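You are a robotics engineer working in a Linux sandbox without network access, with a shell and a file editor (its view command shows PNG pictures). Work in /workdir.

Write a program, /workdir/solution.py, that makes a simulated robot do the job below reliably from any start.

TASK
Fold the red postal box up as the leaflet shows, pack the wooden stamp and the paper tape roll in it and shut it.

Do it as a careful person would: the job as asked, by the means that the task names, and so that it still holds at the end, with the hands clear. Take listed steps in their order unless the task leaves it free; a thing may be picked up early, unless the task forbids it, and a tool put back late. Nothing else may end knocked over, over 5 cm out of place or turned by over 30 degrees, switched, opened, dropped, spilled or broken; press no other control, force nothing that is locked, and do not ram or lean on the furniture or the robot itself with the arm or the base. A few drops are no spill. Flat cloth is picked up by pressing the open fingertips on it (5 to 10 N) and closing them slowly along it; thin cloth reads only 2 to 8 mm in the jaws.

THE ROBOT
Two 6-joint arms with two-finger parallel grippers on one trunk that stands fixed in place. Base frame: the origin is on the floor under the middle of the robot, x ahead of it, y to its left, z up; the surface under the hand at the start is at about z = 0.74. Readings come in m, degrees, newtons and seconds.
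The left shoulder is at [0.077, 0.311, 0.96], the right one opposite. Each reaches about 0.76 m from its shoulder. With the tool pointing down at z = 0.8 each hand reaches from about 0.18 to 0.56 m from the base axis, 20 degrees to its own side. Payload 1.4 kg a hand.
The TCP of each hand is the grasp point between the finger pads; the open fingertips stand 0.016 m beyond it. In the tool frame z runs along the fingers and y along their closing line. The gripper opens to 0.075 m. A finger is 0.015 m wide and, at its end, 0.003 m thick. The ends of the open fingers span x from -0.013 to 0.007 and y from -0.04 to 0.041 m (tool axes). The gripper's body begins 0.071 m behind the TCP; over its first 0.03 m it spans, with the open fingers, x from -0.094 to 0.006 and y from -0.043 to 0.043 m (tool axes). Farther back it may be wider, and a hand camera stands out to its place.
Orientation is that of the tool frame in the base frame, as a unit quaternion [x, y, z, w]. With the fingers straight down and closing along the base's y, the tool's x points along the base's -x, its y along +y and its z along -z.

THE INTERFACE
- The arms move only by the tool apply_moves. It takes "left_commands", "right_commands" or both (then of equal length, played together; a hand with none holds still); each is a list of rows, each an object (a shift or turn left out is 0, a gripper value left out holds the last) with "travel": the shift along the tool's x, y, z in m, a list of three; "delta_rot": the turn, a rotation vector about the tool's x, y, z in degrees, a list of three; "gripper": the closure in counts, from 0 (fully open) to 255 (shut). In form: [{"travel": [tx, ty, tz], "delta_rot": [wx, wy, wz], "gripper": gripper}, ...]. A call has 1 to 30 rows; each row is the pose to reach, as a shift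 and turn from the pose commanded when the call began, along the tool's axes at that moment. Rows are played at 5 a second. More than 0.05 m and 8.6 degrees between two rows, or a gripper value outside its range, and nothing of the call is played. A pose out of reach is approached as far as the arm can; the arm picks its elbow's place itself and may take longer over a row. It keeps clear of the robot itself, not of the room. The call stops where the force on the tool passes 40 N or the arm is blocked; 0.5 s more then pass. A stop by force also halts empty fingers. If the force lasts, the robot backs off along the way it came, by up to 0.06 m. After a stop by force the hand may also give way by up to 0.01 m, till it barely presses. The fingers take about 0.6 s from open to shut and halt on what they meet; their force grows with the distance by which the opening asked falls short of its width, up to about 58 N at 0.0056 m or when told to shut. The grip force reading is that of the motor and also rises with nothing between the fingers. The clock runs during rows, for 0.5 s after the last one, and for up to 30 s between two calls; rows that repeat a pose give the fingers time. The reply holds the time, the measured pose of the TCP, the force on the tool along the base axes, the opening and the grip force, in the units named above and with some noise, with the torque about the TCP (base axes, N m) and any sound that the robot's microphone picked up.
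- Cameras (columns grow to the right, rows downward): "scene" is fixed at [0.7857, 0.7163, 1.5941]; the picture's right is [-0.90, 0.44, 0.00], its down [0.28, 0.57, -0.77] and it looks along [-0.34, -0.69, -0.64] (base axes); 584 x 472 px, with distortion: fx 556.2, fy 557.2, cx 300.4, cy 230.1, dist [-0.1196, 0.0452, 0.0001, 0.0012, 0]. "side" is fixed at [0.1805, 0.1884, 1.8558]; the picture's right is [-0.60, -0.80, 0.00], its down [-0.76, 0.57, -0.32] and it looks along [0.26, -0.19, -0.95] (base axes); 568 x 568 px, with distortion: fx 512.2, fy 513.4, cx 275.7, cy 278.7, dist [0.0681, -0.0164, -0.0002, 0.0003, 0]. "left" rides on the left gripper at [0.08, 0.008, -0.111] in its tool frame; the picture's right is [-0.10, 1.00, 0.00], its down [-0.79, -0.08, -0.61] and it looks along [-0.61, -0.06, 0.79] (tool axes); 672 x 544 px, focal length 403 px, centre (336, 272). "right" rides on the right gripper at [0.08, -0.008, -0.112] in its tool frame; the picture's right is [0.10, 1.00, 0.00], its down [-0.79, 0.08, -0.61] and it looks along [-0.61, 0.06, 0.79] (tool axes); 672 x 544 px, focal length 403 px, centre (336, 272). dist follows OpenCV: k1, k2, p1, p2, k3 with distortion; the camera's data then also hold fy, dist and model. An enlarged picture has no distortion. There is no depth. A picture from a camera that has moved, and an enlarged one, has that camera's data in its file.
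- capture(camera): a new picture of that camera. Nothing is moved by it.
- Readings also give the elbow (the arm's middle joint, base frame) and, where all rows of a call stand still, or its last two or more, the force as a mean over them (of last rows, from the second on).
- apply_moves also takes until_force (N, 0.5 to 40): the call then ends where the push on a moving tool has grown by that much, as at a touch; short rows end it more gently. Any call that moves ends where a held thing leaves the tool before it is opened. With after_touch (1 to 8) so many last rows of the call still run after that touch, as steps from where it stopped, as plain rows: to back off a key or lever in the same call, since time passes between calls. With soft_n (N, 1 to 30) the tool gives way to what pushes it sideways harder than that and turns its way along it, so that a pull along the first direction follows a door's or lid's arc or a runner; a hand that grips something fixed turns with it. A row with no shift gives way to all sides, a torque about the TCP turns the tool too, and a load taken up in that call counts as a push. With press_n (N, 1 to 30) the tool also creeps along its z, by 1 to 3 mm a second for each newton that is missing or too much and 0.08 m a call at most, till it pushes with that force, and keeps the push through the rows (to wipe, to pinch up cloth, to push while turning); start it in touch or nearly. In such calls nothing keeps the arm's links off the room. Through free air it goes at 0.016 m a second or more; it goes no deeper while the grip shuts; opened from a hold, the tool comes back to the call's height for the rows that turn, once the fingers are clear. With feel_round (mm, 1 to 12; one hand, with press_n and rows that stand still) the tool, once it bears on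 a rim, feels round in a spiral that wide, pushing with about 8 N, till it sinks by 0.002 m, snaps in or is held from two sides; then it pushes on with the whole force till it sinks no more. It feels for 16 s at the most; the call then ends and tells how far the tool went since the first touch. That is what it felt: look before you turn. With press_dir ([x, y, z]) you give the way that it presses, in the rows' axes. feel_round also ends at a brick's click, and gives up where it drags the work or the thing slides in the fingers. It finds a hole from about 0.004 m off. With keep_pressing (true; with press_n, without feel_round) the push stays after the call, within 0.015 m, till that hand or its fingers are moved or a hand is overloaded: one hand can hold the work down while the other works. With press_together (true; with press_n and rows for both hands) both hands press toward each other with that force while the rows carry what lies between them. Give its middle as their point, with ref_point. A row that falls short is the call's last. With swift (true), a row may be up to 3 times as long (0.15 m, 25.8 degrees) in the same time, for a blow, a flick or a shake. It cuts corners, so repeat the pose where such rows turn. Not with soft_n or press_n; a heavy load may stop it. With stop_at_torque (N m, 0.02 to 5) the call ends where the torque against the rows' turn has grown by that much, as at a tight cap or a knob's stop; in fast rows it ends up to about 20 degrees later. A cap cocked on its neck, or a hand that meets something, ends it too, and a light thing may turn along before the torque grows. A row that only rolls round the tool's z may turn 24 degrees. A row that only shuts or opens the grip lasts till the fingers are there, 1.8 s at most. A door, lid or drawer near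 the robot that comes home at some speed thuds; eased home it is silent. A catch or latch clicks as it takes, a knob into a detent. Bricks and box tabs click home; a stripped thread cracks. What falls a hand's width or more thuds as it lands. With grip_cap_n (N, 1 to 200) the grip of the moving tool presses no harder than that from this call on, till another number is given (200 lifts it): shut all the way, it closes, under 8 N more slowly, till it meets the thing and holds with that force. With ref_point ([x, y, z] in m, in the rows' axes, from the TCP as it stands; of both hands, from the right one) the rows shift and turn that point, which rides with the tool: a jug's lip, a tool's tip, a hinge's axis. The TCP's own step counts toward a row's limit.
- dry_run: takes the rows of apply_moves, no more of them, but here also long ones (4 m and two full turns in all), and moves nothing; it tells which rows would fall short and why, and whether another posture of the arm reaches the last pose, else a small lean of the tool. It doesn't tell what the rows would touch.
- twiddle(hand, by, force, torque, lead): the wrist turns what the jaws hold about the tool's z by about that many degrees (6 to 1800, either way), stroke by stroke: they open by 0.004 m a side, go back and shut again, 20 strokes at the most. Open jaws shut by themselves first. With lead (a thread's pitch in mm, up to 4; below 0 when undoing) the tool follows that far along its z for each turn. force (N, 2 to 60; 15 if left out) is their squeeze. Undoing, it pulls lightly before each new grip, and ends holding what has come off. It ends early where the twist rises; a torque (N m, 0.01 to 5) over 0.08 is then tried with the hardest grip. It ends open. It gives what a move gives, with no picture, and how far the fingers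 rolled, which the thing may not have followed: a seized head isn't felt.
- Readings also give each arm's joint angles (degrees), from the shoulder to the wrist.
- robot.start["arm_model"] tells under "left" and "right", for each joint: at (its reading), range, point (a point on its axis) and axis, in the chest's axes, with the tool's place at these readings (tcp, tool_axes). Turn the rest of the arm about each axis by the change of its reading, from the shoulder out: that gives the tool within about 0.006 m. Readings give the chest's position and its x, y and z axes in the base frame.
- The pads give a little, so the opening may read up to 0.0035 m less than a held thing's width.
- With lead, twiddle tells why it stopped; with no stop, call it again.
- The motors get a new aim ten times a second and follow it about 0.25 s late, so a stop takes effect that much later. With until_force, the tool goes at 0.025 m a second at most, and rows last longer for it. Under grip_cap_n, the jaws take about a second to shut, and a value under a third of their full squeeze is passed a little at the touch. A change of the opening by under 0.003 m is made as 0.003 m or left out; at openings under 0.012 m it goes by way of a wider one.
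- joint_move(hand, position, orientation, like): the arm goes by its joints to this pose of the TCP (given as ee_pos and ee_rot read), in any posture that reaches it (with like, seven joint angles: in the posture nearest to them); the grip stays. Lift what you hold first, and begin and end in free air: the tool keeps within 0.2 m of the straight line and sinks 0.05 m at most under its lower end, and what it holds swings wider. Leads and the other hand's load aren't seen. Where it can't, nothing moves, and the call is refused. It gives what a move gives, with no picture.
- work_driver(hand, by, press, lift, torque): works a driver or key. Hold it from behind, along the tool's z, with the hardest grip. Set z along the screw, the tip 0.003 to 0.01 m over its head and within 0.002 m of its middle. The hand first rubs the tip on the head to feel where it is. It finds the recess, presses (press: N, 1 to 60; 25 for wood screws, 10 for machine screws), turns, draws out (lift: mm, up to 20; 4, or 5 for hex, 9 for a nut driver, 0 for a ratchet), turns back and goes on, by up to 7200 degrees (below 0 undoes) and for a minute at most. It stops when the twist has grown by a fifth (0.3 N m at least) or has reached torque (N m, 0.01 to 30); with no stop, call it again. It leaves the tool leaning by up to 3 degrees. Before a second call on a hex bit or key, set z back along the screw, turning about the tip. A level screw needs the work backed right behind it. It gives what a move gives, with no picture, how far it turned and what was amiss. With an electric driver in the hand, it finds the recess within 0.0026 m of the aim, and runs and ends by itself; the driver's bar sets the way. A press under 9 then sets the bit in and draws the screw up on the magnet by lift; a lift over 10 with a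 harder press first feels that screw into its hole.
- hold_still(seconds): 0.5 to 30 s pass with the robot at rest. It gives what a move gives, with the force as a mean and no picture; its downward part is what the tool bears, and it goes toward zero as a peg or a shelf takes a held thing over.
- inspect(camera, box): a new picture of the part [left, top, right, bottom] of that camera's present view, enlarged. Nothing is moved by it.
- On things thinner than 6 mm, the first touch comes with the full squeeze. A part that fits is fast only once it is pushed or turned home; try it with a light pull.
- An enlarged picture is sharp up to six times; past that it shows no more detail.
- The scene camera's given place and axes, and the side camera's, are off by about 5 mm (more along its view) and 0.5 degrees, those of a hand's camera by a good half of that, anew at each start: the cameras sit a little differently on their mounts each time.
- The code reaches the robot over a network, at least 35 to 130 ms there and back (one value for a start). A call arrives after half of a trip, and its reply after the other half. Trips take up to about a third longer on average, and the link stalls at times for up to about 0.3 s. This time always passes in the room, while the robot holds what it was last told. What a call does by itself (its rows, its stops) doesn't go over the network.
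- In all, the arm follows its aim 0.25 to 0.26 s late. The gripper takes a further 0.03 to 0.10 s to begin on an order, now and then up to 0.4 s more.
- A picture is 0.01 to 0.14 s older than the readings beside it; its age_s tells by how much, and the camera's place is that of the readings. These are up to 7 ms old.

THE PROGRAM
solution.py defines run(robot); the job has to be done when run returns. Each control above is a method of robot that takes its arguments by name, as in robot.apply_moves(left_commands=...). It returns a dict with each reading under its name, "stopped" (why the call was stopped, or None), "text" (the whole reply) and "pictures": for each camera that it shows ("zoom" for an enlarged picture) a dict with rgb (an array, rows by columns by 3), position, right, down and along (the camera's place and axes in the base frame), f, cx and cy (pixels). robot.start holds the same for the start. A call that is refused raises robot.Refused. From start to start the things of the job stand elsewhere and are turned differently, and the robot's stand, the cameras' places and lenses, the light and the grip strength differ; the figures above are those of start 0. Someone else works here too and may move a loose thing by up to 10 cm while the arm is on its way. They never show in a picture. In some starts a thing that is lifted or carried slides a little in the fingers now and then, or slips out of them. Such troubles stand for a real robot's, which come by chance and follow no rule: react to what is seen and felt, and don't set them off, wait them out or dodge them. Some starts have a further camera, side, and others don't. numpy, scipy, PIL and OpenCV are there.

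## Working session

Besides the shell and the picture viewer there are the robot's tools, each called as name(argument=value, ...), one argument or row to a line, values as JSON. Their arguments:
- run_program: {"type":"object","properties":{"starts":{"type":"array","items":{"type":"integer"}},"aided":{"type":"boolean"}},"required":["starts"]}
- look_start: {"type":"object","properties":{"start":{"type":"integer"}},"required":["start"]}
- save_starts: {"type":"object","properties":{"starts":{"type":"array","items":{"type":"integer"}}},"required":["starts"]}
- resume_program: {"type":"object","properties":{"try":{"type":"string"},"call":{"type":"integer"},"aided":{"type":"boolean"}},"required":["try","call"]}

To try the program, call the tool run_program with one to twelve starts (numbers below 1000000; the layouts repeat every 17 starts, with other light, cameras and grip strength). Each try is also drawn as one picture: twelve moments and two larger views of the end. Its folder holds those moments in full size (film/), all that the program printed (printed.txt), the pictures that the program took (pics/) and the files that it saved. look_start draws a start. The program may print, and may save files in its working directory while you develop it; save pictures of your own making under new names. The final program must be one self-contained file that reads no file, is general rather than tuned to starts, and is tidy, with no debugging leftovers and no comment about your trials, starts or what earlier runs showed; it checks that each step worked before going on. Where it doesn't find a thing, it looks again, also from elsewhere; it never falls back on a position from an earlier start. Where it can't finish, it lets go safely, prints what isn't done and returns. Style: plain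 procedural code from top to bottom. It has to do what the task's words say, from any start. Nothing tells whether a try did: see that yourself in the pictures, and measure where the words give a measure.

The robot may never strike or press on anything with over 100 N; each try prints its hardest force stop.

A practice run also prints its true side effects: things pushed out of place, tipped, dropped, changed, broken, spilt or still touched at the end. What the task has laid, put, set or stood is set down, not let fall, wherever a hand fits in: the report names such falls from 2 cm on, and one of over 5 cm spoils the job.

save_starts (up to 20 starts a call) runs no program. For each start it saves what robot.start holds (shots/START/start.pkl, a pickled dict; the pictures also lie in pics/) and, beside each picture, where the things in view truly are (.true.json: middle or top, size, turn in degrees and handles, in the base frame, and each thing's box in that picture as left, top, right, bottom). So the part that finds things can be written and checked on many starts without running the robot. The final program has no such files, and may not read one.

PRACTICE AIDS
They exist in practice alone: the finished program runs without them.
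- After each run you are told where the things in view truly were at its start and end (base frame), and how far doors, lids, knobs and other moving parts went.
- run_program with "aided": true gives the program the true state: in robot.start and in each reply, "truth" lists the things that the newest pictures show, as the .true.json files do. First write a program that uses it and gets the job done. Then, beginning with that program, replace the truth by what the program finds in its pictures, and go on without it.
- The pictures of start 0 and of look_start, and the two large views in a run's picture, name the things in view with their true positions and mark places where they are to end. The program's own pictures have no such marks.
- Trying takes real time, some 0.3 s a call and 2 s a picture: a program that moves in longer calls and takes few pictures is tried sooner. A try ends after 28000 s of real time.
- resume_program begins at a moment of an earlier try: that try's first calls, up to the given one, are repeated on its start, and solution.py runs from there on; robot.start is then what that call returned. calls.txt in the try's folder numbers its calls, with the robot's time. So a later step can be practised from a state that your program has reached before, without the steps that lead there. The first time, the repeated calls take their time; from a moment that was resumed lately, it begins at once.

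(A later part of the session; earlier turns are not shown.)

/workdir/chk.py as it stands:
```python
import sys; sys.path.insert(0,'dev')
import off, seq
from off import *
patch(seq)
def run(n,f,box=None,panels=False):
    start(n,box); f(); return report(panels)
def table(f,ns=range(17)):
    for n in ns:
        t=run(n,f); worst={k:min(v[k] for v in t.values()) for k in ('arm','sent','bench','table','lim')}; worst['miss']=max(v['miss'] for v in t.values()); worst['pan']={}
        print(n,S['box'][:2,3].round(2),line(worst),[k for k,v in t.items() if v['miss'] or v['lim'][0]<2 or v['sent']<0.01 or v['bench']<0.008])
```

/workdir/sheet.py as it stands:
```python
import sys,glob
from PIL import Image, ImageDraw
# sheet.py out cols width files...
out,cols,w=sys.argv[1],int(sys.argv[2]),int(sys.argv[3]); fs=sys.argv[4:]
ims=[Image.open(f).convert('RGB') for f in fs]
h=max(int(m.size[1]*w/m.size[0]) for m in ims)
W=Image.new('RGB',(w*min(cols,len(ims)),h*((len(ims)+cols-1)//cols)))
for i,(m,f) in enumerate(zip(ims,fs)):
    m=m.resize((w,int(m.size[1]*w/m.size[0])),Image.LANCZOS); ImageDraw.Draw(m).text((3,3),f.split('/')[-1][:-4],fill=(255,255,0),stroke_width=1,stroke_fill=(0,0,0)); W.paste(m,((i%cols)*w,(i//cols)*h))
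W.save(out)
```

```bash
cd /workdir; cat lg.sh ll.sh last.sh; for s in 22 24 23; do echo "=== $s"; sed -n '/STEP flap/,$p' runs/055_start$s/log.txt | grep -v KEY | grep -E "LOOK|STEP|FAIL|STOP|^\[[0-9]+\] (box|[A-Za-z]+=|\[)" | cut -c1-230 | head -60; done
```

```text
#!/bin/bash
# lg.sh run pattern [width]
for d in /workdir/runs/$1_*; do echo "== ${d##*/}"; grep -E "$2" $d/log.txt | sed 's/  */ /g; s/\[ /[/g; s/ \]/]/g' | cut -c1-${3:-200}; done
#!/bin/bash
d=$(ls -d /workdir/runs/* | tail -1); echo $d; cat $d/log.txt | sed 's/  */ /g; s/\[ /[/g; s/ \]/]/g' | cut -c1-${1:-300}
#!/bin/bash
# last.sh cols width [pattern]
d=$(ls -d /workdir/runs/* | tail -1); echo $d; cat $d/log.txt
python3 /workdir/sheet.py /workdir/pics/a.png ${1:-3} ${2:-450} $(ls $d/pics/*${3:-zoom}.png)
=== 22
[247] STEP flap
[251] box=0.356,-0.008,0,t18 backwall=27 l tip [194.1  22.9  21.4] lag [-2.1  0.9 -0.8] F [-2.3  1.9  1.2] op 0.0 r tip [279.2 -51.8   6.7] lag [ 0.4 -0.1  0.5] F [-5.2 -1.1  1.5] op 0.0
[253] box=0.359,-0.010,1,t27 lidflap=15 Llidwing=6 l tip [191.1  22.4  -2.2] lag [-6.9  0.4 -4.2] F [-0.8 -0.5 18.8] op 0.0 r tip [282.2 -50.8   2.8] lag [ 3.4  0.9 -3.5] F [-3.8 -2.9 -2.9] op 0.0
[267] box=0.347,-0.004,-1,t0 lidflap=49
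[271] LOOK <lambda>   t 529 1113
[271] STEP right wing
[275] box=0.349,-0.004,-1,t10 l tip [179.5  22.4  31.8] lag [-1.2  0.4 -0.1] F [-3.5  1.2  0.1] op 0.0 r tip [ 194.8 -102.4    4.5] lag [-0.7 -0.5 -1.4] F [-3.2 -0.7  2.2] op 0.0
[277] box=0.350,-0.003,-1,t25 Rlidwing=39 backwall=25 l tip [173.5  21.9  -5.3] lag [-11.5  -0.1  -7.3] F [ 0.6 -0.1 19.3] op 0.0 r tip [197.7 -93.8   7.9] lag [2.1 8.1 1.9] F [ 1.1 -2.4 -2.4] op 0.0
[290] box=0.344,-0.003,-1,t0 Rlidwing=87
[294] LOOK <lambda>   t 570.1 1145
[294] STEP left wing
[298] box=0.344,-0.003,0,t0 l tip [10.5 81.4 21.4] lag [ 0.5 -0.9 -0.4] F [-0.  -1.1 -0.2] op 0.0023 r tip [ 11.3 -80.4  22.4] lag [1.3 1.9 0.6] F [ 2.   2.9 -0.1] op 0.0023
[299] box=0.353,-0.005,-1,t0 l tip [ 9.7 81.5 21. ] lag [-0.3 -0.8 -0.8] F [-1.6  0.4  0.2] op 0.0023 r tip [ 10.5 -81.5  22.5] lag [0.5 0.8 0.7] F [-2.7 -0.6  0.6] op 0.0021
[305] LOOK carry   t 587.1 1159
[309] box=0.354,-0.005,-1,t9 r tip [178.7 -22.1  32.6] lag [-2.  -0.1  0.6] F [-3.2 -1.6  0.2] op 0.0 l tip [197.2 101.9   5.5] lag [ 1.7 -0.1 -0.4] F [-0.2 -0.3  0.7] op 0.0
[311] box=0.357,-0.007,-1,t25 Llidwing=37 innerwall=90 r tip [175.3 -20.2  -3.5] lag [-9.7  1.8 -5.5] F [ 0.4 -0.5 17.4] op 0.0 l tip [198.   94.8   8.4] lag [ 2.5 -7.2  2.5] F [-2.2  2.9 -3.1] op 0.0
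[321] Llidwing=146 l tip [188.7  48.3  15.6] lag [-4.2  3.3 -2.7] F [-1.   2.3  3.2] op 0.0
[324] box=0.351,-0.007,-1,t0 Llidwing=87
[328] LOOK <lambda>   t 628.4 1192
[328] STEP carry2
[328] STEP pack
[344] LOOK shift_thing left box=0.350,-0.007,-1,t0 t 653.5 1219
[361] LOOK shift_thing right  t 679.4 1253
[362] STEP shut
[368] box=0.348,-0.004,1,t0 lid=64 Lbackear=90 l tip [-52.6  23.1  88.1] lag [-2.2  0.6 -1.7] F [ 0.2 -0.8  2.7] op 0.075 r tip [-69.  -67.6  48.1] lag [-3.  -1.6 -1.9] F [-1.6 -0.5 13. ] op 0.0
[373] box=0.347,-0.004,2,t0 backwall=90 Rbackear=90 l tip [-53.5  23.6  87.2] lag [-3.1  1.  -2.6] F [ 0.4 -0.7  2. ] op 0.075 r tip [80.9 32.4 -0.8] lag [-5.1 -3.6 -5.8] F [ 0.8 -0.  12.7] op 0.0
[374] [1.5, 0, -1.5] box=0.347,-0.003,1,t0 lidflap=56 lid=74 l tip [-40.3  26.3  83.5] lag [-1.3  3.7 -2.5] F [ 1.8 -1.4  0.2] op 0.0501 [ 1.9 -3.3  2.6]
[375] [3, 0, -1.5] box=0.348,-0.002,0,t0 lidflap=53 lid=80 l tip [-40.3  30.7  76.5] lag [-5.9  8.2 -7. ] F [-1.2 -0.6  1.1] op 0.0407 [ 7.  -7.5  7.1]
[376] [3, 0, -3] box=0.349,0.000,-2,t0 lidflap=3 lid=89 l tip [-40.7  33.6  63. ] lag [-0.9 11.1 -2.2] F [-6.5  5.4 17.3] op 0.0437 [  1.7 -10.5   2.5]
[377] lidflap=25 lid=82 l tip [-44.   31.2  68.7] lag [-2.1  8.7 -9.2] F [-2.2  1.1  0.8] op 0.0467 r tip [81.1 32.4 -0.8] lag [-4.9 -3.6 -5.8] F [ 0.4 -1.3 13. ] op 0.0
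[378] box=0.348,0.000,-2,t0 lidflap=1 lid=89 l tip [-50.   32.5  54.1] lag [-5.5  9.9 -1.7] F [-0.8  1.7 15.8] op 0.0465 r tip [81.1 32.4 -0.9] lag [-4.9 -3.6 -5.9] F [ 0.7  0.3 13.6] op 0.0
[382] box=0.331,0.006,-6,t0 lid=53 Rbackear=88 backwall=52 lidflap=21 Lbackear=88
[386] LOOK shut   t 731.8 1313
[390] STOPPED stopped in row 2 (left hand): the force on the tool passed its limit at 40 N (the readings
[391] STOPPED stopped in row 2 (right hand): the force on the tool passed its limit at 40 N (the reading
[391] FAILED carry stopped in row 2 (right hand): the force on the tool passed its limit at 40 N (t
[400] LOOK carry  box=0.336,0.005,-6,t0 lidflap=30 lid=55 walltop=89 t 750.3 1340
[404] box=0.337,0.005,-6,t0 lid=57 backwall=18 r tip [-70.7 -68.5  48.3] lag [-4.7 -2.5 -1.7] F [-0.1 -0.3 13.7] op 0.0 l tip [166.7  12.9  89.9] lag [-0.3 -0.9 -0.8] F [ 0.4 -0.4  0.9] op 0.075
[405] box=0.334,0.007,-5,t0 lid=72 Lbackear=98 l tip [  7.2   9.3 121.9] lag [ 57.5 -13.2  32.2] F [4.  2.5 7.8] op 0.075 r tip [-70.6 -68.4  48.2] lag [-4.6 -2.4 -1.8] F [-0.5 -0.3 14.4] op 0.0
[407] box=0.262,0.006,3,t0 lid=77 Lbackear=91 backwall=38 Rbackear=91 l tip [-39.6  21.8  92.3] lag [10.8 -0.8  2.5] F [1.8 0.9 3.6] op 0.075
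[410] box=0.258,0.006,4,t0 Lbackear=89 Rbackear=89 l tip [-42.8  23.3  90.3] lag [7.5 0.7 0.5] F [0.2 0.9 2. ] op 0.075 r tip [81.6 32.2 -1.1] lag [-4.4 -3.8 -6.1] F [-0.2 -0.8 13.5] op 0.0
[411] [1.5, 0, -1.5] box=0.227,-0.006,8,t0 lid=79 backwall=26 l tip [-32.6  24.1  87. ] lag [6.4 1.5 1. ] F [ 2.9 -1.2  0.9] op 0.0495 [-5.9 -1.1 -1. ]
[412] [3, 0, -1.5] lid=83 lidflap=33 backwall=24 l tip [-20.3  23.   90.8] lag [14.1  0.5  7.3] F [ 2.2 -1.   0.8] op 0.0407 [-13.2   0.2  -7.1]
[413] [3, 0, -3] box=0.227,-0.007,8,t0 lid=91 lidflap=49 backwall=15 l tip [-8.7 22.3 87.8] lag [31.  -0.2 22.7] F [2.1 3.  9. ] op 0.0421 [-30.5   0.9 -22.4]
[414] [3, 0, -4.5]  l tip [-9.6 21.5 87.4] lag [30.2 -1.  22.3] F [ 1.8  1.5 10.1] op 0.0421 [-29.7   1.7 -22. ]
[415] [3, 0, -6] lidflap=51 l tip [-10.4  21.3  86.3] lag [29.4 -1.3 21.2] F [ 1.6  2.9 11.6] op 0.0423 [-29.    1.9 -20.8]
[416] [3, 0, -7.5]  l tip [-11.2  20.9  85.5] lag [28.5 -1.6 20.4] F [ 2.7  1.5 11.1] op 0.0426 [-28.2   2.2 -20. ]
[417] box=0.220,-0.013,10,t0 lid=86 lidflap=30 backwall=11 l tip [-38.   25.4  73.9] lag [ 3.9  2.8 -4. ] F [-3.3  1.9  0.3] op 0.0453 r tip [82.1 32.3 -0.9] lag [-3.9 -3.7 -5.9] F [ 0.  -0.1 14.2] op 0.0
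[418] box=0.216,-0.014,10,t0 lid=95 lidflap=35 backwall=0 l tip [-42.7  26.6  60.9] lag [1.8 4.  5. ] F [-0.8  2.  18.2] op 0.046 r tip [82.3 32.4 -1.1] lag [-3.7 -3.6 -6.1] F [ 0.1 -0.3 13.5] op 0.0
[422] box=0.209,-0.008,11,t0 lid=55 lidflap=30 backwall=20
[426] LOOK shut   t 805.3 1402
[430] FAILED carry a hand fell short of its aim
[439] LOOK carry   t 823.7 1417
[441] FAILED shut a hand fell short of its aim
[450] LOOK shut   t 839.4 1434
[453] FAILED carry a hand fell short of its aim
[462] LOOK carry   t 857 1459
[464] FAILED shut a hand fell short of its aim
[473] LOOK shut   t 872.8 1477
=== 24
[239] STEP flap
[243] box=0.329,-0.004,1,t18 backwall=27 l tip [194.4  21.7  21.6] lag [-1.8 -0.3 -0.5] F [-2.5  1.4  1. ] op 0.0 r tip [279.5 -52.    7.8] lag [ 0.7 -0.4  1.6] F [-3.  -0.8  0.4] op 0.0
[245] box=0.333,-0.006,1,t26 lidflap=26 Llidwing=3 l tip [196.4  22.8   1.3] lag [-1.6  0.8 -0.7] F [-4.7  3.  21.6] op 0.0 r tip [281.1 -50.9   2. ] lag [ 2.3  0.8 -4.2] F [ 2.4 -1.4 -1.4] op 0.0
[252] box=0.326,-0.007,1,t0 lidflap=48
[256] LOOK <lambda>   t 512.7 1209
[256] STEP right wing
[260] box=0.327,-0.007,1,t10 l tip [179.1  21.6  32. ] lag [-1.6 -0.4  0.1] F [-3.5  0.9  0.7] op 0.0 r tip [ 193.  -102.5    4.9] lag [-2.6 -0.5 -1.1] F [-0.3 -0.2  1. ] op 0.0
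[262] box=0.332,-0.004,0,t25 Rlidwing=33 backwall=24 l tip [181.2  19.9  -0.5] lag [-3.8 -2.1 -2.5] F [-2.9  2.2 20.3] op 0.0 r tip [193.8 -96.8   5. ] lag [-1.7  5.2 -0.9] F [-0.9 -2.7 -1.8] op 0.0
[273] Rlidwing=151 r tip [194.  -42.8  17.9] lag [ 1.2  2.2 -0.3] F [-2.9 -2.1  2.7] op 0.0
[276] box=0.325,-0.004,0,t0 Rlidwing=90
[280] LOOK <lambda>   t 554.9 1248
[280] STEP left wing
[284] box=0.326,-0.004,1,t9 r tip [178.7 -22.7  31.6] lag [-2.  -0.7 -0.4] F [-3.3 -1.2  0.4] op 0.0 l tip [197.  103.2   6.3] lag [1.4 1.2 0.4] F [-1.5  0.4  0.1] op 0.0
[286] box=0.330,-0.009,1,t25 Llidwing=39 r tip [179.8 -19.8   0.2] lag [-5.2  2.2 -1.8] F [-3.  -3.4 21.5] op 0.0 l tip [196.4  95.    7.6] lag [ 0.8 -6.9  1.6] F [-0.7  3.5 -2.5] op 0.0
[296] Llidwing=147 l tip [193.   48.9  17.5] lag [ 0.1  3.1 -1.5] F [-2.4  3.7  4. ] op 0.0
[299] box=0.323,-0.009,1,t0 Llidwing=87
[303] LOOK <lambda>   t 595.7 1285
[303] STEP carry2
[303] STEP pack
[319] LOOK shift_thing left  t 620.9 1304
[336] LOOK shift_thing right  t 647.5 1326
[337] STEP shut
[343] box=0.323,-0.008,2,t0 lid=65 Lbackear=90 l tip [-50.9  22.3  87.4] lag [-0.6 -0.2 -2.4] F [ 1.7 -1.   2.1] op 0.075 r tip [-66.6 -69.2  48.9] lag [-0.6 -3.2 -1.1] F [-1.4 -2.6 16.6] op 0.0
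[348] box=0.322,-0.008,2,t0 backwall=90 Rbackear=90 l tip [-51.6  22.8  86.6] lag [-1.3  0.3 -3.2] F [ 1.1 -0.5  1.3] op 0.075 r tip [85.3 32.9  1.5] lag [-0.7 -3.1 -3.5] F [ 0.7  0.4 13.6] op 0.0
[349] [1.5, 0, -1.5] backwall=89 lidflap=56 lid=74 l tip [-38.5  23.1  86.1] lag [0.5 0.5 0.1] F [ 0.5 -1.8  0.7] op 0.0498 [-0.  -0.3  0. ]
[350] [3, 0, -1.5] lidflap=58 lid=79 l tip [-39.3  24.3  80.9] lag [-4.9  1.8 -2.6] F [-1.3 -1.4  1.6] op 0.0412 [ 5.6 -1.2  2.7]
[351] [3, 0, -3] box=0.323,-0.006,0,t0 lidflap=27 lid=88 l tip [-42.1  29.1  64.7] lag [-2.3  6.5 -0.4] F [-7.4  4.9 15. ] op 0.0412 [ 3.  -6.2  0.8]
[352] lidflap=39 lid=81 l tip [-41.1  28.9  70.3] lag [ 0.7  6.4 -7.6] F [-2.1  0.6  0. ] op 0.047 r tip [85.  33.   1.4] lag [-1.  -3.  -3.6] F [-0.8 -1.8 14.8] op 0.0
[353] lidflap=1 lid=89 l tip [-43.2  30.2  55.2] lag [ 1.3  7.6 -0.7] F [-1.6  2.8 15.1] op 0.0468 r tip [85.2 33.   1.3] lag [-0.8 -3.  -3.7] F [-0.6 -1.9 14.5] op 0.0
[357] box=0.304,-0.002,-4,t0 lid=53 Rbackear=87 backwall=52 lidflap=22 Lbackear=88
[361] LOOK shut   t 699.2 1383
[365] box=0.308,0.000,-5,t0 Rbackear=96 Lbackear=99 Llidwing=90 lid=102 lidflap=52 l tip [29.7 89.2 42.5] lag [19.7  6.9 20.7] F [-2.6  6.8 13.4] op 0.0 r tip [ 32.2 -87.4  44.2] lag [22.2 -5.1 22.4] F [-3.4 -6.8 16. ] op 0.0
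[366] box=0.308,0.001,-5,t0 Rlidwing=99 Lside=92 Lbackear=88 Rbackear=87 Llidwing=104 lid=87 backwall=-0 lidflap=78 l tip [32.  84.7 35. ] lag [22.   2.4 13.2] F [-1.4  2.3  5.5] op 0.0 r tip [ 37.  -91.8  46.2] lag [27.  -9.5 24.
[372] LOOK carry  box=0.315,0.012,-8,t0 Rlidwing=90 Llidwing=87 lidflap=32 lid=55 t 717 1404
[376] box=0.316,0.012,-9,t0 backwall=18 r tip [-65.4 -69.5  48.6] lag [ 0.6 -3.5 -1.4] F [-1.1 -3.1 17.8] op 0.0 l tip [166.8  15.2  87.6] lag [-0.7  1.5 -1. ] F [-0.1  1.9  1.5] op 0.0745
[377] box=0.314,0.014,-8,t0 lid=80 l tip [ 18.5  26.  130.3] lag [68.8  3.4 40.5] F [ 2.2  8.4 15.2] op 0.075 r tip [-65.3 -69.4  48.5] lag [ 0.7 -3.4 -1.5] F [-0.7 -3.  17.1] op 0.0
[379] box=0.307,0.002,-8,t0 l tip [ 14.8  14.5 130.1] lag [65.2 -8.1 40.3] F [ 2.1  4.1 12.1] op 0.075
[382] STOPPED stopped in row 7 (right hand): the force on the tool passed its limit at 40 N (the reading
[383] STOPPED stopped in row 3 (left hand): the arm was blocked (hand on something outside); the command
[383] FAILED shut stopped in row 3 (left hand): the arm was blocked (hand on something outside); t
[392] LOOK shut  box=0.282,0.000,-9,t0 lid=56 t 755 1457
[396] box=0.284,0.002,-9,t1 Lside=89 l tip [10.8 82.1 21. ] lag [ 0.8 -0.2 -0.8] F [ 0.4 -1.1  0.8] op 0.0022 r tip [ 10.8 -79.1  21.1] lag [ 0.8  3.2 -0.7] F [-1.3 -0.   0.9] op 0.0022
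[397] box=0.326,-0.002,0,t0 l tip [ 9.3 82.2 20. ] lag [-0.7 -0.1 -1.8] F [-2.4 -0.7 -0.3] op 0.0022 r tip [  7.7 -80.   21.1] lag [-2.3  2.3 -0.7] F [-2.1  0.8  1.2] op 0.0022
[403] LOOK carry   t 773.3 1479
[408] box=0.327,-0.003,-1,t0 lid=77 Lbackear=97 l tip [ 14.7  19.9 132.6] lag [65.1 -2.6 42.8] F [ 1.1  9.2 16.9] op 0.075 r tip [-67.  -67.9  49. ] lag [-1.  -1.9 -1. ] F [-1.4 -3.6 16.3] op 0.0
[410] box=0.323,-0.015,-1,t0 Lbackear=99 l tip [ 12.1   9.2 132.4] lag [ 62.5 -13.4  42.6] F [ 1.6  4.8 13.7] op 0.075
[413] box=0.318,-0.019,-2,t0 backwall=34 Lbackear=105 lid=80 Rbackear=104 l tip [ 10.2   5.8 131.1] lag [ 60.6 -16.7  41.3] F [ 1.9  3.8 12.2] op 0.075 r tip [120.6  26.5   4. ] lag [34.6 -9.5 -1. ] F [ 7.3 -0.4 10.5] op 0.0
[414] [1.5, 0, -1.5] box=0.296,-0.033,0,t0 backwall=26 lid=85 l tip [ 11.7  -4.7 131.9] lag [ 50.7 -27.3  45.9] F [ 3.4 -1.6  7.9] op 0.0498 [-50.3  27.5 -45.7]
[415] [3, 0, -1.5] box=0.291,-0.032,2,t0 Rbackear=102 l tip [ 13.3  -3.2 131.2] lag [ 47.7 -25.7  47.7] F [ 2.3 -1.5  4.9] op 0.0406 [-47.1  26.2 -47.5]
[416] STOPPED stopped in row 7 (left hand): the arm was blocked (hand on something outside); the command
[416] FAILED shut stopped in row 7 (left hand): the arm was blocked (hand on something outside); t
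[425] LOOK shut  box=0.289,-0.029,4,t0 Rbackear=87 lid=56 Lbackear=88 t 816.4 1533
[429] box=0.290,-0.030,4,t0 backwall=20 l tip [10.8 79.7 21.6] lag [ 0.8 -2.7 -0.2] F [ 1.  -2.6 -0.4] op 0.0022 r tip [  9.2 -81.7  20.8] lag [-0.8  0.6 -1. ] F [-1.2 -0.4  0.7] op 0.0022
[430] box=0.326,-0.004,0,t0 l tip [ 9.  80.2 20.9] lag [-1.  -2.1 -0.9] F [-1.5 -1.1  1. ] op 0.0022 r tip [  7.6 -82.   20.2] lag [-2.4  0.3 -1.5] F [-2.1  0.1 -0.5] op 0.0022
[436] LOOK carry   t 834.5 1557
[441] box=0.326,-0.003,0,t0 lid=73 Lbackear=99 l tip [ 12.   12.9 121.4] lag [62.4 -9.6 31.6] F [5.5 2.9 7.4] op 0.075 r tip [-67.3 -68.7  49.1] lag [-1.3 -2.7 -0.9] F [-1.1 -2.7 15.9] op 0.0
[443] box=0.252,-0.011,9,t0 lid=78 Lbackear=89 backwall=37 Rbackear=90 l tip [-38.2  21.6  92.3] lag [12.2 -1.   2.5] F [1.1 0.7 2.5] op 0.075
[446] box=0.242,-0.012,11,t0 backwall=35 Lbackear=88 Rbackear=87 l tip [-45.1  24.7  87.3] lag [ 5.3  2.1 -2.5] F [-0.1 -0.1  1.6] op 0.075 r tip [82.4 31.5  1.2] lag [-3.6 -4.5 -3.8] F [-3.7 -2.4 14.5] op 0.0
[447] [1.5, 0, -1.5] box=0.221,-0.021,11,t0 lidflap=30 backwall=28 l tip [-30.3  23.9  88.2] lag [8.7 1.4 2.1] F [ 1.9 -0.6  0.5] op 0.0493 [-8.3 -1.1 -2. ]
[448] [3, 0, -1.5] box=0.221,-0.022,11,t0 lid=83 backwall=25 l tip [-17.4  21.7  92.4] lag [17.  -0.8  8.9] F [ 1.7 -1.5  0.8] op 0.0409 [-16.4   1.4  -8.8]
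=== 23
[237] STEP flap
[241] box=0.339,0.003,1,t19 l tip [194.7  22.1  20.8] lag [-1.5  0.1 -1.3] F [-3.4  0.9  1. ] op 0.0 r tip [278.2 -52.    6.3] lag [-0.6 -0.3  0.1] F [-3.9  0.   1.3] op 0.0
[243] box=0.344,-0.004,3,t27 Llidwing=2 lidflap=27 backwall=26 l tip [193.8  21.9   0.1] lag [-4.2 -0.1 -1.9] F [-4.3  1.4 19.8] op 0.0 r tip [283.1 -50.7   2.9] lag [ 4.4  1.  -3.4] F [ 2.6 -2.4 -1.8] op 0.0
[251] box=0.336,-0.005,3,t0 lidflap=57
[255] LOOK <lambda>   t 516.7 1126
[255] STEP right wing
[259] box=0.337,-0.006,3,t0 l tip [10.7 79.  21.6] lag [ 0.7 -3.3 -0.2] F [-0.8 -0.9 -0.1] op 0.0024 r tip [ 12.3 -81.8  20.1] lag [ 2.3  0.5 -1.6] F [2.  2.4 0.2] op 0.0021
[260] box=0.332,0.001,0,t0 l tip [10.3 79.6 21.2] lag [ 0.3 -2.7 -0.5] F [ 2.2 -3.   0.4] op 0.0021 r tip [ 10.5 -81.7  20.7] lag [ 0.5  0.6 -1.1] F [2.  1.8 0.5] op 0.0021
[266] LOOK carry   t 534.2 1140
[270] box=0.333,0.001,0,t9 l tip [182.3  21.8  33. ] lag [ 1.6 -0.2  1.1] F [-2.9  1.2  0.6] op 0.0 r tip [ 194.7 -102.8    5.4] lag [-0.8 -0.9 -0.5] F [-3.1 -0.8  1.3] op 0.0
[272] box=0.336,0.000,1,t25 Rlidwing=36 backwall=25 l tip [178.   20.3  -0.8] lag [-7.  -1.7 -2.8] F [-5.3  2.7 20.9] op 0.0 r tip [198.1 -95.2   8. ] lag [2.6 6.8 2.1] F [-3.7 -3.7 -1.6] op 0.0
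[282] Rlidwing=145 r tip [191.6 -51.3  16.4] lag [-1.4 -5.5 -2.7] F [-0.8 -2.2  2.7] op 0.0
[285] box=0.330,0.000,1,t0 Rlidwing=86
[289] LOOK <lambda>   t 576.8 1175
[289] STEP left wing
[293] box=0.331,0.000,1,t9 r tip [179.4 -21.   32.3] lag [-1.3  1.   0.4] F [-3.  -0.8  0.6] op 0.0 l tip [194.5 102.9   4.5] lag [-1.1  1.  -1.4] F [-1.4  0.9  1.1] op 0.0
[295] box=0.335,-0.002,1,t25 Llidwing=34 r tip [177.9 -18.1  -1.5] lag [-7.1  3.9 -3.5] F [-5.3 -1.7 21.4] op 0.0 l tip [196.2  96.5   6.9] lag [ 0.7 -5.5  0.9] F [-1.8  2.3 -1.7] op 0.0
[305] Llidwing=143 l tip [192.2  50.4  18.6] lag [-0.8  1.9 -2.8] F [0.4 2.4 2.6] op 0.0
[308] box=0.330,-0.002,1,t0 Llidwing=84
[312] LOOK <lambda>   t 619.5 1206
[312] STEP carry2
[312] STEP pack
[328] LOOK shift_thing left  t 645.2 1225
[345] LOOK shift_thing right  t 671.2 1245
[346] STEP shut
[352] box=0.329,-0.002,1,t0 lid=64 Llidwing=87 Rbackear=90 l tip [-50.8  23.   89.8] lag [-0.4  0.5 -0. ] F [0.7 0.2 2.3] op 0.075 r tip [-66.1 -67.8  48.3] lag [-0.1 -1.8 -1.7] F [-0.  -1.9 16.3] op 0.0
[354] box=0.329,-0.001,1,t0 Lbackear=90 l tip [-50.9  23.2  89.5] lag [-0.5  0.6 -0.3] F [1.3 1.  2.8] op 0.075
[357] backwall=90 l tip [-51.7  23.5  88.8] lag [-1.3  1.  -1. ] F [0.7 0.2 2.6] op 0.075 r tip [84.5 31.   0.6] lag [-1.5 -5.  -4.4] F [-2.1 -1.1 14. ] op 0.0
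[358] [1.5, 0, -1.5] box=0.326,0.000,2,t0 backwall=88 lidflap=74 lid=70 l tip [-40.   24.3  86.2] lag [-1.   1.8  0.2] F [ 0.3 -1.2  1. ] op 0.0495 [ 1.5 -1.5 -0.1]
[359] [3, 0, -1.5] lidflap=98 l tip [-36.6  25.2  82. ] lag [-2.2  2.7 -1.5] F [-1.8 -1.4  0.2] op 0.0411 [ 3.  -2.1  1.6]
[360] [3, 0, -3] box=0.327,0.003,0,t0 lidflap=95 lid=82 l tip [-40.4  30.2  58.9] lag [-0.6  7.6 -6.2] F [-1.   1.4  4.4] op 0.0411 [ 1.3 -7.2  6.6]
[361] box=0.326,0.003,0,t0 backwall=86 lidflap=92 l tip [-41.3  29.6  71. ] lag [ 0.6  7.  -6.9] F [-3.4  1.1  0.7] op 0.0471 r tip [83.6 31.8  0.3] lag [-2.4 -4.2 -4.7] F [-1.7 -0.4 14.5] op 0.0
[362] box=0.324,0.005,0,t0 lidflap=84 lid=95 l tip [-46.1  33.1  49.2] lag [-1.6 10.6 -6.7] F [-1.1  1.9 11.2] op 0.0468 r tip [83.6 31.9  0.3] lag [-2.4 -4.1 -4.7] F [-0.9 -1.4 13.8] op 0.0
[366] box=0.324,0.004,0,t0 Rlidwing=88
[370] LOOK shut   t 724.6 1302
```

```bash
cd /workdir; for d in runs/05[2-5]_start*; do echo "== $d: $(sed -n '/STEP flap/,/STEP right wing/p' $d/log.txt | grep -oE 'lidflap=[0-9]+' | tr '\n' ' ') || $(sed -n '/STEP right wing/,/STEP shut/p' $d/log.txt | grep -oE 'lidflap=[0-9]+' | tr '\n' ' ') || $(sed -n '/STEP shut/,$p' $d/log.txt | sed '/LOOK/q' | grep -oE '(lidflap|lid|backwall)=[0-9]+|^\[[0-9]+\] \[[0-9.]+, 0, [-0-9.]+\]' | sed 's/lidflap/f/; s/backwall/b/; s/^\[[0-9]*\] .*/|/' | tr '\n' ' ')"; done; sed -n '/STEP flap/,/STEP right wing/p' runs/055_start22/log.txt | cut -c1-330;  sed -n '/STEP flap/,$p' runs/055_start28/log.txt | cut -c1-330
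```

```text
== runs/052_start16:  ||  || 
== runs/052_start18:  ||  || 
== runs/052_start21:  ||  || 
== runs/052_start26:  ||  || 
== runs/052_start29:  ||  || 
== runs/052_start31:  ||  || 
== runs/053_start16: lidflap=22 lidflap=116 lidflap=136 lidflap=73 lidflap=78 lidflap=131 lidflap=75  ||  || 
== runs/053_start18: lidflap=28 lidflap=143 lidflap=156 lidflap=88  ||  || 
== runs/053_start21: lidflap=32 lidflap=134 lidflap=148 lidflap=82 lidflap=141 lidflap=82  ||  || 
== runs/053_start26: lidflap=14 lidflap=50 lidflap=38 lidflap=60 lidflap=142 lidflap=149 lidflap=84  ||  || 
== runs/053_start29: lidflap=23 lidflap=133 lidflap=137 lidflap=77 lidflap=133 lidflap=77  ||  || 
== runs/053_start31: lidflap=27 lidflap=119 lidflap=122 lidflap=68 lidflap=76 lidflap=126 lidflap=74  ||  || 
== runs/054_start16: lidflap=29 lidflap=103 lidflap=50  ||  || lid=5 b=55 lid=9 lid=37 lid=65 b=90 | f=66 lid=71 | f=92 | f=100 lid=77 f=92 b=86 lid=79 lid=85 
== runs/055_start19: lidflap=32 lidflap=114 lidflap=58  ||  || lid=61 b=90 | f=78 lid=68 | f=99 lid=70 | f=97 lid=79 b=88 f=85 lid=95 
== runs/055_start20: lidflap=27 lidflap=123 lidflap=61  ||  || lid=64 b=90 | f=81 lid=68 | f=104 | f=100 lid=80 b=89 f=95 f=85 lid=95 
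== runs/055_start22: lidflap=15 lidflap=99 lidflap=49  ||  || lid=64 b=90 | f=56 lid=74 | f=53 lid=80 | f=3 lid=89 f=25 lid=82 f=1 lid=89 lid=53 b=52 f=21 
== runs/055_start23: lidflap=27 lidflap=114 lidflap=57  ||  || lid=64 b=90 | b=88 f=74 lid=70 | f=98 | f=95 lid=82 b=86 f=92 f=84 lid=95 
== runs/055_start24: lidflap=26 lidflap=98 lidflap=48  ||  || lid=65 b=90 | b=89 f=56 lid=74 | f=58 lid=79 | f=27 lid=88 f=39 lid=81 f=1 lid=89 lid=53 b=52 f=22 
== runs/055_start25: lidflap=34 lidflap=114 lidflap=57  ||  || lid=66 b=90 | b=87 f=70 lid=73 | f=93 lid=75 | lid=84 f=84 lid=96 
== runs/055_start27: lidflap=11 lidflap=23 lidflap=8 lidflap=26 lidflap=113 lidflap=57  ||  || lid=63 b=90 | f=74 lid=68 | f=96 | lid=72 | lid=80 b=89 f=84 lid=95 
== runs/055_start28:  ||  || 
[247] STEP flap
[251] box=0.356,-0.008,0,t18 backwall=27 l tip [194.1  22.9  21.4] lag [-2.1  0.9 -0.8] F [-2.3  1.9  1.2] op 0.0 r tip [279.2 -51.8   6.7] lag [ 0.4 -0.1  0.5] F [-5.2 -1.1  1.5] op 0.0
[253] box=0.359,-0.010,1,t27 lidflap=15 Llidwing=6 l tip [191.1  22.4  -2.2] lag [-6.9  0.4 -4.2] F [-0.8 -0.5 18.8] op 0.0 r tip [282.2 -50.8   2.8] lag [ 3.4  0.9 -3.5] F [-3.8 -2.9 -2.9] op 0.0
[264] 36/8.6:34 34/9.4:36 39/9.5:42 46/8.0:48 51/8.7:51 57/9.1:58 65/8.0:66 69/8.1:71 74/8.3:75 85/7.8:86 99/7.1:99 r tip [249.8 -49.8  24.7] lag [-4.   2.9 -0.4] F [ 8.1 -2.8 -3.9] op 0.0 box=0.355,-0.004,-1,t26 lidflap=99 Llidwing=2 [-0.0023  0.0012]
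[264]  r tip [249.8 -49.8  24.7] lag [-4.   2.9 -0.4] F [ 8.1 -2.8 -3.9] op 0.0
[267] box=0.347,-0.004,-1,t0 lidflap=49
[271] LOOK <lambda>   t 529 1113
[271] STEP right wing
[243] STEP flap
[243] MISS right 0.02152 [-1. 73. 29. 60. 41. 15.]
[243] ABORT a pose is out of reach
[243] FAILED <lambda> a pose is out of reach
[248] LOOK <lambda>   t 482.6 1157
[248] MISS right 0.02152 [-1. 73. 29. 60. 41. 15.]
[248] ABORT a pose is out of reach
[248] FAILED <lambda> a pose is out of reach
[253] LOOK <lambda>   t 485.4 1161
[253] ABORT <lambda>
[253] GAVE UP <lambda>
```

```bash
cd /workdir; cat dev/off.py; cat e13.py
```

```text
"""Offline kinematic check of the sequence: reach, joint limits, clearances, drawings."""
import json, glob, pickle, sys
import rig, ctl
from ctl import *
from scipy.spatial import cKDTree, ConvexHull

def prism(prof, y0, y1):
    return np.array([(x, y, z) for (x, z), a, b in zip(prof, y0, y1) for y in (a, b)], float)

def cyl(a, b, r):
    a, b = np.array(a, float), np.array(b, float)
    d = unit(b - a); e = unit(np.cross(d, [0.3, 0.5, 0.81])); f = np.cross(d, e)
    return np.array([p + r * (np.cos(t) * e + np.sin(t) * f) for p in (a, b) for t in np.arange(10) * np.pi / 5])

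def cuboid(lo, hi):
    return np.array([(x, y, z) for x in (lo[0], hi[0]) for y in (lo[1], hi[1]) for z in (lo[2], hi[2])], float)

def surface(V, d):
    H = ConvexHull(V); out = []
    for s in H.simplices:
        a, b, c = V[s]; n = int(max(np.linalg.norm(b - a), np.linalg.norm(c - a), np.linalg.norm(c - b)) / d) + 1
        out += [a + (b - a) * i / n + (c - a) * j / n for i in range(n + 1) for j in range(n + 1 - i)]
    out = np.array(out); _, k = np.unique((out / d * 1.5).round(), axis=0, return_index=True)
    return np.vstack([out[k], V])

FINGER = [prism([(6.5, 16), (-6, 16), (-30, -10), (6.5, -10)], [0] * 4, [2.2, 2.2, 6.5, 6.5]),
          prism([(6.5, -10), (-30, -10), (-46, -28), (6.5, -28)], [0] * 4, [6.5, 6.5, 15, 15]),
          prism([(6.5, -28), (-46, -28), (-94, -53), (-94, -62), (6.5, -62)], [0] * 5, [15, 15, 27, 27, 27])]
BODY = [cuboid((-94, -43, -86), (6, 43, -62)), cyl((-44, 0, -86), (-44, 0, -166), 29), cuboid((-15, -6, -124), (90, 6, -112)), cuboid((76, -20, -135), (108, 20, -104))]
FS, BS = np.vstack([surface(V, 4) for V in FINGER]), np.vstack([surface(V, 7) for V in BODY])

def hand_parts(T, grip):
    o = 37.5 * (1 - grip / 255)
    return [apply(T, (V * [1, s, 1] + [0, s * o, 0]) / 1000) for V in FINGER for s in (1, -1)] + [apply(T, V / 1000) for V in BODY]

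def hand_points(T, grip):
    o = 37.5 * (1 - grip / 255)
    return apply(T, np.vstack([FS + [0, o, 0], FS * [1, -1, 1] - [0, o, 0]]) / 1000), apply(T, BS / 1000)

def links(h, q):
    F, p, a = forward(h, q)
    s = np.sign((p[4] - p[3]) @ a[4])
    return [(p[1], p[2], 0.04), (p[2], p[3], 0.037), (p[3], p[4] + s * a[4] * 0.01, 0.036), (p[4] - s * a[4] * 0.06, p[4] + s * a[4] * 0.04, 0.034)]

def link_spheres(h, q):
    return np.array([[*(a + (b - a) * t), r] for a, b, r in links(h, q) for t in np.linspace(0, 1, int(np.linalg.norm(b - a) / 0.015) + 2)])

def gap(qs, grips):
    P = {h: np.vstack(hand_points(forward(h, qs[h])[0], grips[h]))[::2] for h in HANDS}
    L = {h: link_spheres(h, qs[h]) for h in HANDS}
    t = {h: cKDTree(P[h]) for h in HANDS}
    d = t['left'].query(P['right'][::2])[0].min()
    for h, o in (HANDS, HANDS[::-1]): d = min(d, (t[h].query(L[o][:, :3])[0] - L[o][:, 3]).min())
    a, b = L['left'], L['right']
    return min(d, (np.linalg.norm(a[:, None, :3] - b[None, :, :3], axis=2) - a[:, None, 3] - b[None, :, 3]).min())

def bench_gap(P, r=0):
    lo, hi = np.array([-0.16, -0.42, 0.79]), np.array([0.16, 0.42, 0.85])
    d = np.maximum(lo - P, P - hi)
    return (np.where(d.max(1) > 0, np.linalg.norm(np.maximum(d, 0), axis=1), d.max(1)) - r).min()

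def panel_gaps(P, angles):
    out = {}
    for n, T in panel_poses(angles).items():
        L = apply(inv(S['box'] @ T), P); poly = PANELS[n][3]
        lo, hi = np.r_[poly.min(0), 0], np.r_[poly.max(0), 2 * HALF]
        L = L[(np.maximum(lo - L, L - hi).max(1) < 0.02)]
        if not len(L): continue
        a, b = poly, np.roll(poly, -1, 0)
        t = np.clip(((L[:, None, :2] - a) * (b - a)).sum(2) / ((b - a) ** 2).sum(1), 0, 1)
        e = np.linalg.norm(L[:, None, :2] - a - t[..., None] * (b - a), axis=2).min(1)
        ins = inside(poly, L[:, :2])
        dz = np.abs(L[:, 2] - HALF) - HALF
        d = np.where(ins, dz, np.hypot(e, np.maximum(dz, 0)))
        up, dn = ins & (L[:, 2] > HALF) & (L[:, 2] < 0.006), ins & (L[:, 2] < HALF) & (L[:, 2] > -0.003)
        out[n] = d.min()
    return out

REC = []

def offline_drive(paths, grips=None, lead=1.0, push={}, at={}, **kw):
    n = max(len(p) for p in paths.values())
    for i in range(n):
        for h, p in paths.items():
            q = S['aim'][h] = p[min(i, len(p) - 1)]
            f = np.asarray(push.get(h, np.zeros(3)), float) @ S['box'][:3, :3].T
            f = f[min(i, len(f) - 1)] if f.ndim == 2 else f
            S['sent'][h] = q + yield_to(h, q, f, at.get(h, TIP))
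        for h, g in (grips or {}).items(): S['grip'][h] = int(g[min(i, len(g) - 1)] if np.ndim(g) else g)
        REC.append(dict(tag=S.get('tag'), call=S['n'], q=dict(S['aim']), sent=dict(S['sent']), grip=dict(S['grip']), box=S['box'].copy(), angles=dict(S.get('angles', {})), last=i == n - 1))
    S['n'] += 1
    return {}

def start(n, box=None):
    st = pickle.load(open(f'/workdir/shots/{n}/start.pkl', 'rb')); load_arms(st)
    th = {}
    for f in glob.glob(f'/workdir/shots/{n}/pics/*.true.json'):
        for t in json.load(open(f))['things']: th[t['name']] = t
    S.clear(); REC.clear()
    S.update(r=dict(st, truth=list(th.values())), n=0, grip={h: 0 for h in HANDS}, offline=True, adrift=False, heard='', misses=[], angles={}, aim={h: SEED for h in HANDS})
    setup(); S['box'] = true_box() if box is None else pose([box[0], box[1], TABLE], turn([0, 0, 1], box[2]))
    S['aim'] = {h: solve(h, park_pose(h), SEED)[0] for h in HANDS}; S['sent'] = dict(S['aim'])

def patch(*mods):
    for m in (ctl, rig) + mods:
        m.drive = offline_drive
        m.log = lambda *a: S['misses'].append((S.get('tag'), a[2] if isinstance(a[1], str) else a[1])) if a and a[0] == 'MISS' else None
        m.hand = lambda h, push=None: ctl.goal(h); m.joints = lambda h: S['aim'][h]
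        m.call = m.shot = m.picture = lambda *a, **k: {}
        m.need = lambda *a: None; m.where = lambda h: ''; m.snap = lambda: None

def report(panels=False, every=2):
    tags = {}
    for k, r in enumerate(REC):
        if k % every and not r['last']: continue
        t = tags.setdefault(r['tag'], dict(arm=9, sent=9, bench=9, table=9, lim=(99, ''), rows=0, pan={}))
        t['rows'] += every
        t['arm'] = min(t['arm'], gap(r['q'], r['grip'])); t['sent'] = min(t['sent'], gap(r['sent'], r['grip']))
        for h in HANDS:
            lo, hi = ARM[h]['range'].T
            for q in (r['q'][h], r['sent'][h]):
                m = np.degrees(np.minimum(q - lo, hi - q)) - [0, 0, 15, 0, 0, 0]
                t['lim'] = min(t['lim'], (m.min(), f'{h[0]}{m.argmin() + 1}'))
                f, b = hand_points(forward(h, q)[0], r['grip'][h]); L = link_spheres(h, q)
                t['bench'] = min(t['bench'], bench_gap(np.vstack([f, b])), bench_gap(L[6:, :3], L[6:, 3]))
            f, b = hand_points(forward(h, r['q'][h])[0], r['grip'][h]); L = link_spheres(h, r['q'][h])
            t['table'] = min(t['table'], b[:, 2].min() - TABLE, (L[:, 2] - L[:, 3]).min() - TABLE)
            if panels:
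                S['box'] = r['box']
                for n, d in panel_gaps(np.vstack([f, b]), r['angles']).items():
                    key = h[0] + ':' + n; t['pan'][key] = min(t['pan'].get(key, 9), d)
    for tag, t in tags.items():
        t['miss'] = max([m for g, m in S['misses'] if g == tag], default=0)
    return tags

def line(t):
    return f"miss {t['miss']*1000:3.0f} lim {t['lim'][0]:3.0f}{t['lim'][1]} arm {t['arm']*1000:3.0f}/{t['sent']*1000:3.0f} bench {t['bench']*1000:3.0f} table {t['table']*1000:3.0f} " + ' '.join(f'{k}={v*1000:.0f}' for k, v in t['pan'].items() if v < 0.005)

def render(r, az, el, size=400, span=0.5, centre=(20, 0, 70)):
    d = np.array([np.cos(np.radians(el)) * np.cos(np.radians(az)), np.cos(np.radians(el)) * np.sin(np.radians(az)), np.sin(np.radians(el))])
    rt = np.array([-np.sin(np.radians(az)), np.cos(np.radians(az)), 0]); up = np.cross(d, rt)
    M = np.array([rt, -up, d]) @ r['box'][:3, :3].T; c = apply(r['box'], np.array(centre) / 1000)
    im = np.full((size, size, 3), 235, np.uint8); zb = np.full((size, size), -9.0)
    solids = [(cuboid((0, -0.42, 0.79), (0.16, 0.42, 0.85)), (90, 90, 90))]
    for n, T in panel_poses(r['angles']).items():
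        solids.append((apply(r['box'] @ T, [(*p, z) for p in PANELS[n][3] for z in (0, 2 * HALF)]), (70, 70, 230)))
    for h, col in (('left', (200, 150, 90)), ('right', (100, 190, 100))):
        solids += [(V, col) for V in hand_parts(forward(h, r['q'][h])[0], r['grip'][h])] + [(cyl(a, b, rad), col) for a, b, rad in links(h, r['q'][h])]
    Y, X = np.mgrid[:size, :size]
    for V, col in solids:
        C = (V - c) @ M.T; H = ConvexHull(C)
        for s, e in zip(H.simplices, H.equations):
            if e[2] < 1e-3: continue
            p = C[s, :2] / span * size + size / 2
            x0, y0 = np.clip(p.min(0).astype(int), 0, size); x1, y1 = np.clip(p.max(0).astype(int) + 2, 0, size)
            if x1 <= x0 or y1 <= y0: continue
            m = np.zeros((y1 - y0, x1 - x0), np.uint8); cv2.fillConvexPoly(m, ((p - [x0, y0]) * 8).astype(np.int32), 1, 8, 3)
            z = np.clip(-(e[0] * (X[y0:y1, x0:x1] - size / 2) * span / size + e[1] * (Y[y0:y1, x0:x1] - size / 2) * span / size + e[3]) / e[2], C[s, 2].min(), C[s, 2].max())
            m = (m > 0) & (z > zb[y0:y1, x0:x1]); zb[y0:y1, x0:x1][m] = z[m]
            im[y0:y1, x0:x1][m] = np.array(col) * (0.55 + 0.45 * (e[:3] @ unit([0.4, -0.6, 0.7])))
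    cv2.putText(im, f"{r['tag']} {r['call']}", (3, 14), 0, 0.45, (0, 0, 0), 1)
    return im

def sheet(recs, views, cols, **kw):
    ims = [render(r, *v, **kw) for r in recs for v in views]
    ims += [ims[0] * 0] * (-len(ims) % cols)
    cv2.imwrite('/workdir/pics/a.png', np.vstack([np.hstack(ims[i:i + cols]) for i in range(0, len(ims), cols)]))
from chk import *
from seq import *
import sys
cals=pickle.load(open('cals.pkl','rb'))
def lk(): seq.tag('look'); seq.stand_off({h:look_pose(h) for h in HANDS})
FX,LX=float(sys.argv[1]),0.335
def op(): S['r']['right_opening']=0.009
steps={'side':(FX,lambda:(seq.side('right'),lk(),seq.side('left'))),'ear':(FX,lambda:(seq.ear('right','front'),lk(),seq.ear('left','front'))),'tipf':(FX,seq.tip_front),'roll':(FX,lambda:(op(),S['angles'].update(front=30),seq.roll_over('right'))),
 'bear':(LX,lambda:(seq.back_ear('right'),lk(),seq.back_ear('left'))),'tipb':(LX,seq.tip_back),'flap':(LX,lambda:seq.lid_panel('right','flap',26,90)),'wing':(LX,lambda:(seq.lid_panel('right','right wing',26,148),lk(),seq.lid_panel('left','left wing',26,148))),'shut':(0.345,lambda:(S['angles'].update(back=25,flap=52),seq.shut()))}
def ev(name,cs=None):
    x,f=steps[name]; tot={}
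    for c in cs or cals:
        start(0,(x,0,0)); S['cal']=c; lk(); REC.clear(); f(); lk()
        for k,t in report(False,every=3).items():
            if k not in tot: tot[k]=t
            for q in ('arm','sent','bench','table','lim'): tot[k][q]=min(tot[k][q],t[q])
            tot[k]['miss']=max(tot[k]['miss'],t['miss'])
    for k,t in tot.items():
        if t['miss'] or t['sent']<0.025 or t['bench']<0.02 or t['lim'][0]<3: print(f'{name:5} {k:22}',line(t),flush=True)
if __name__=='__main__':
    for n in sys.argv[2:] or steps: ev(n)
```

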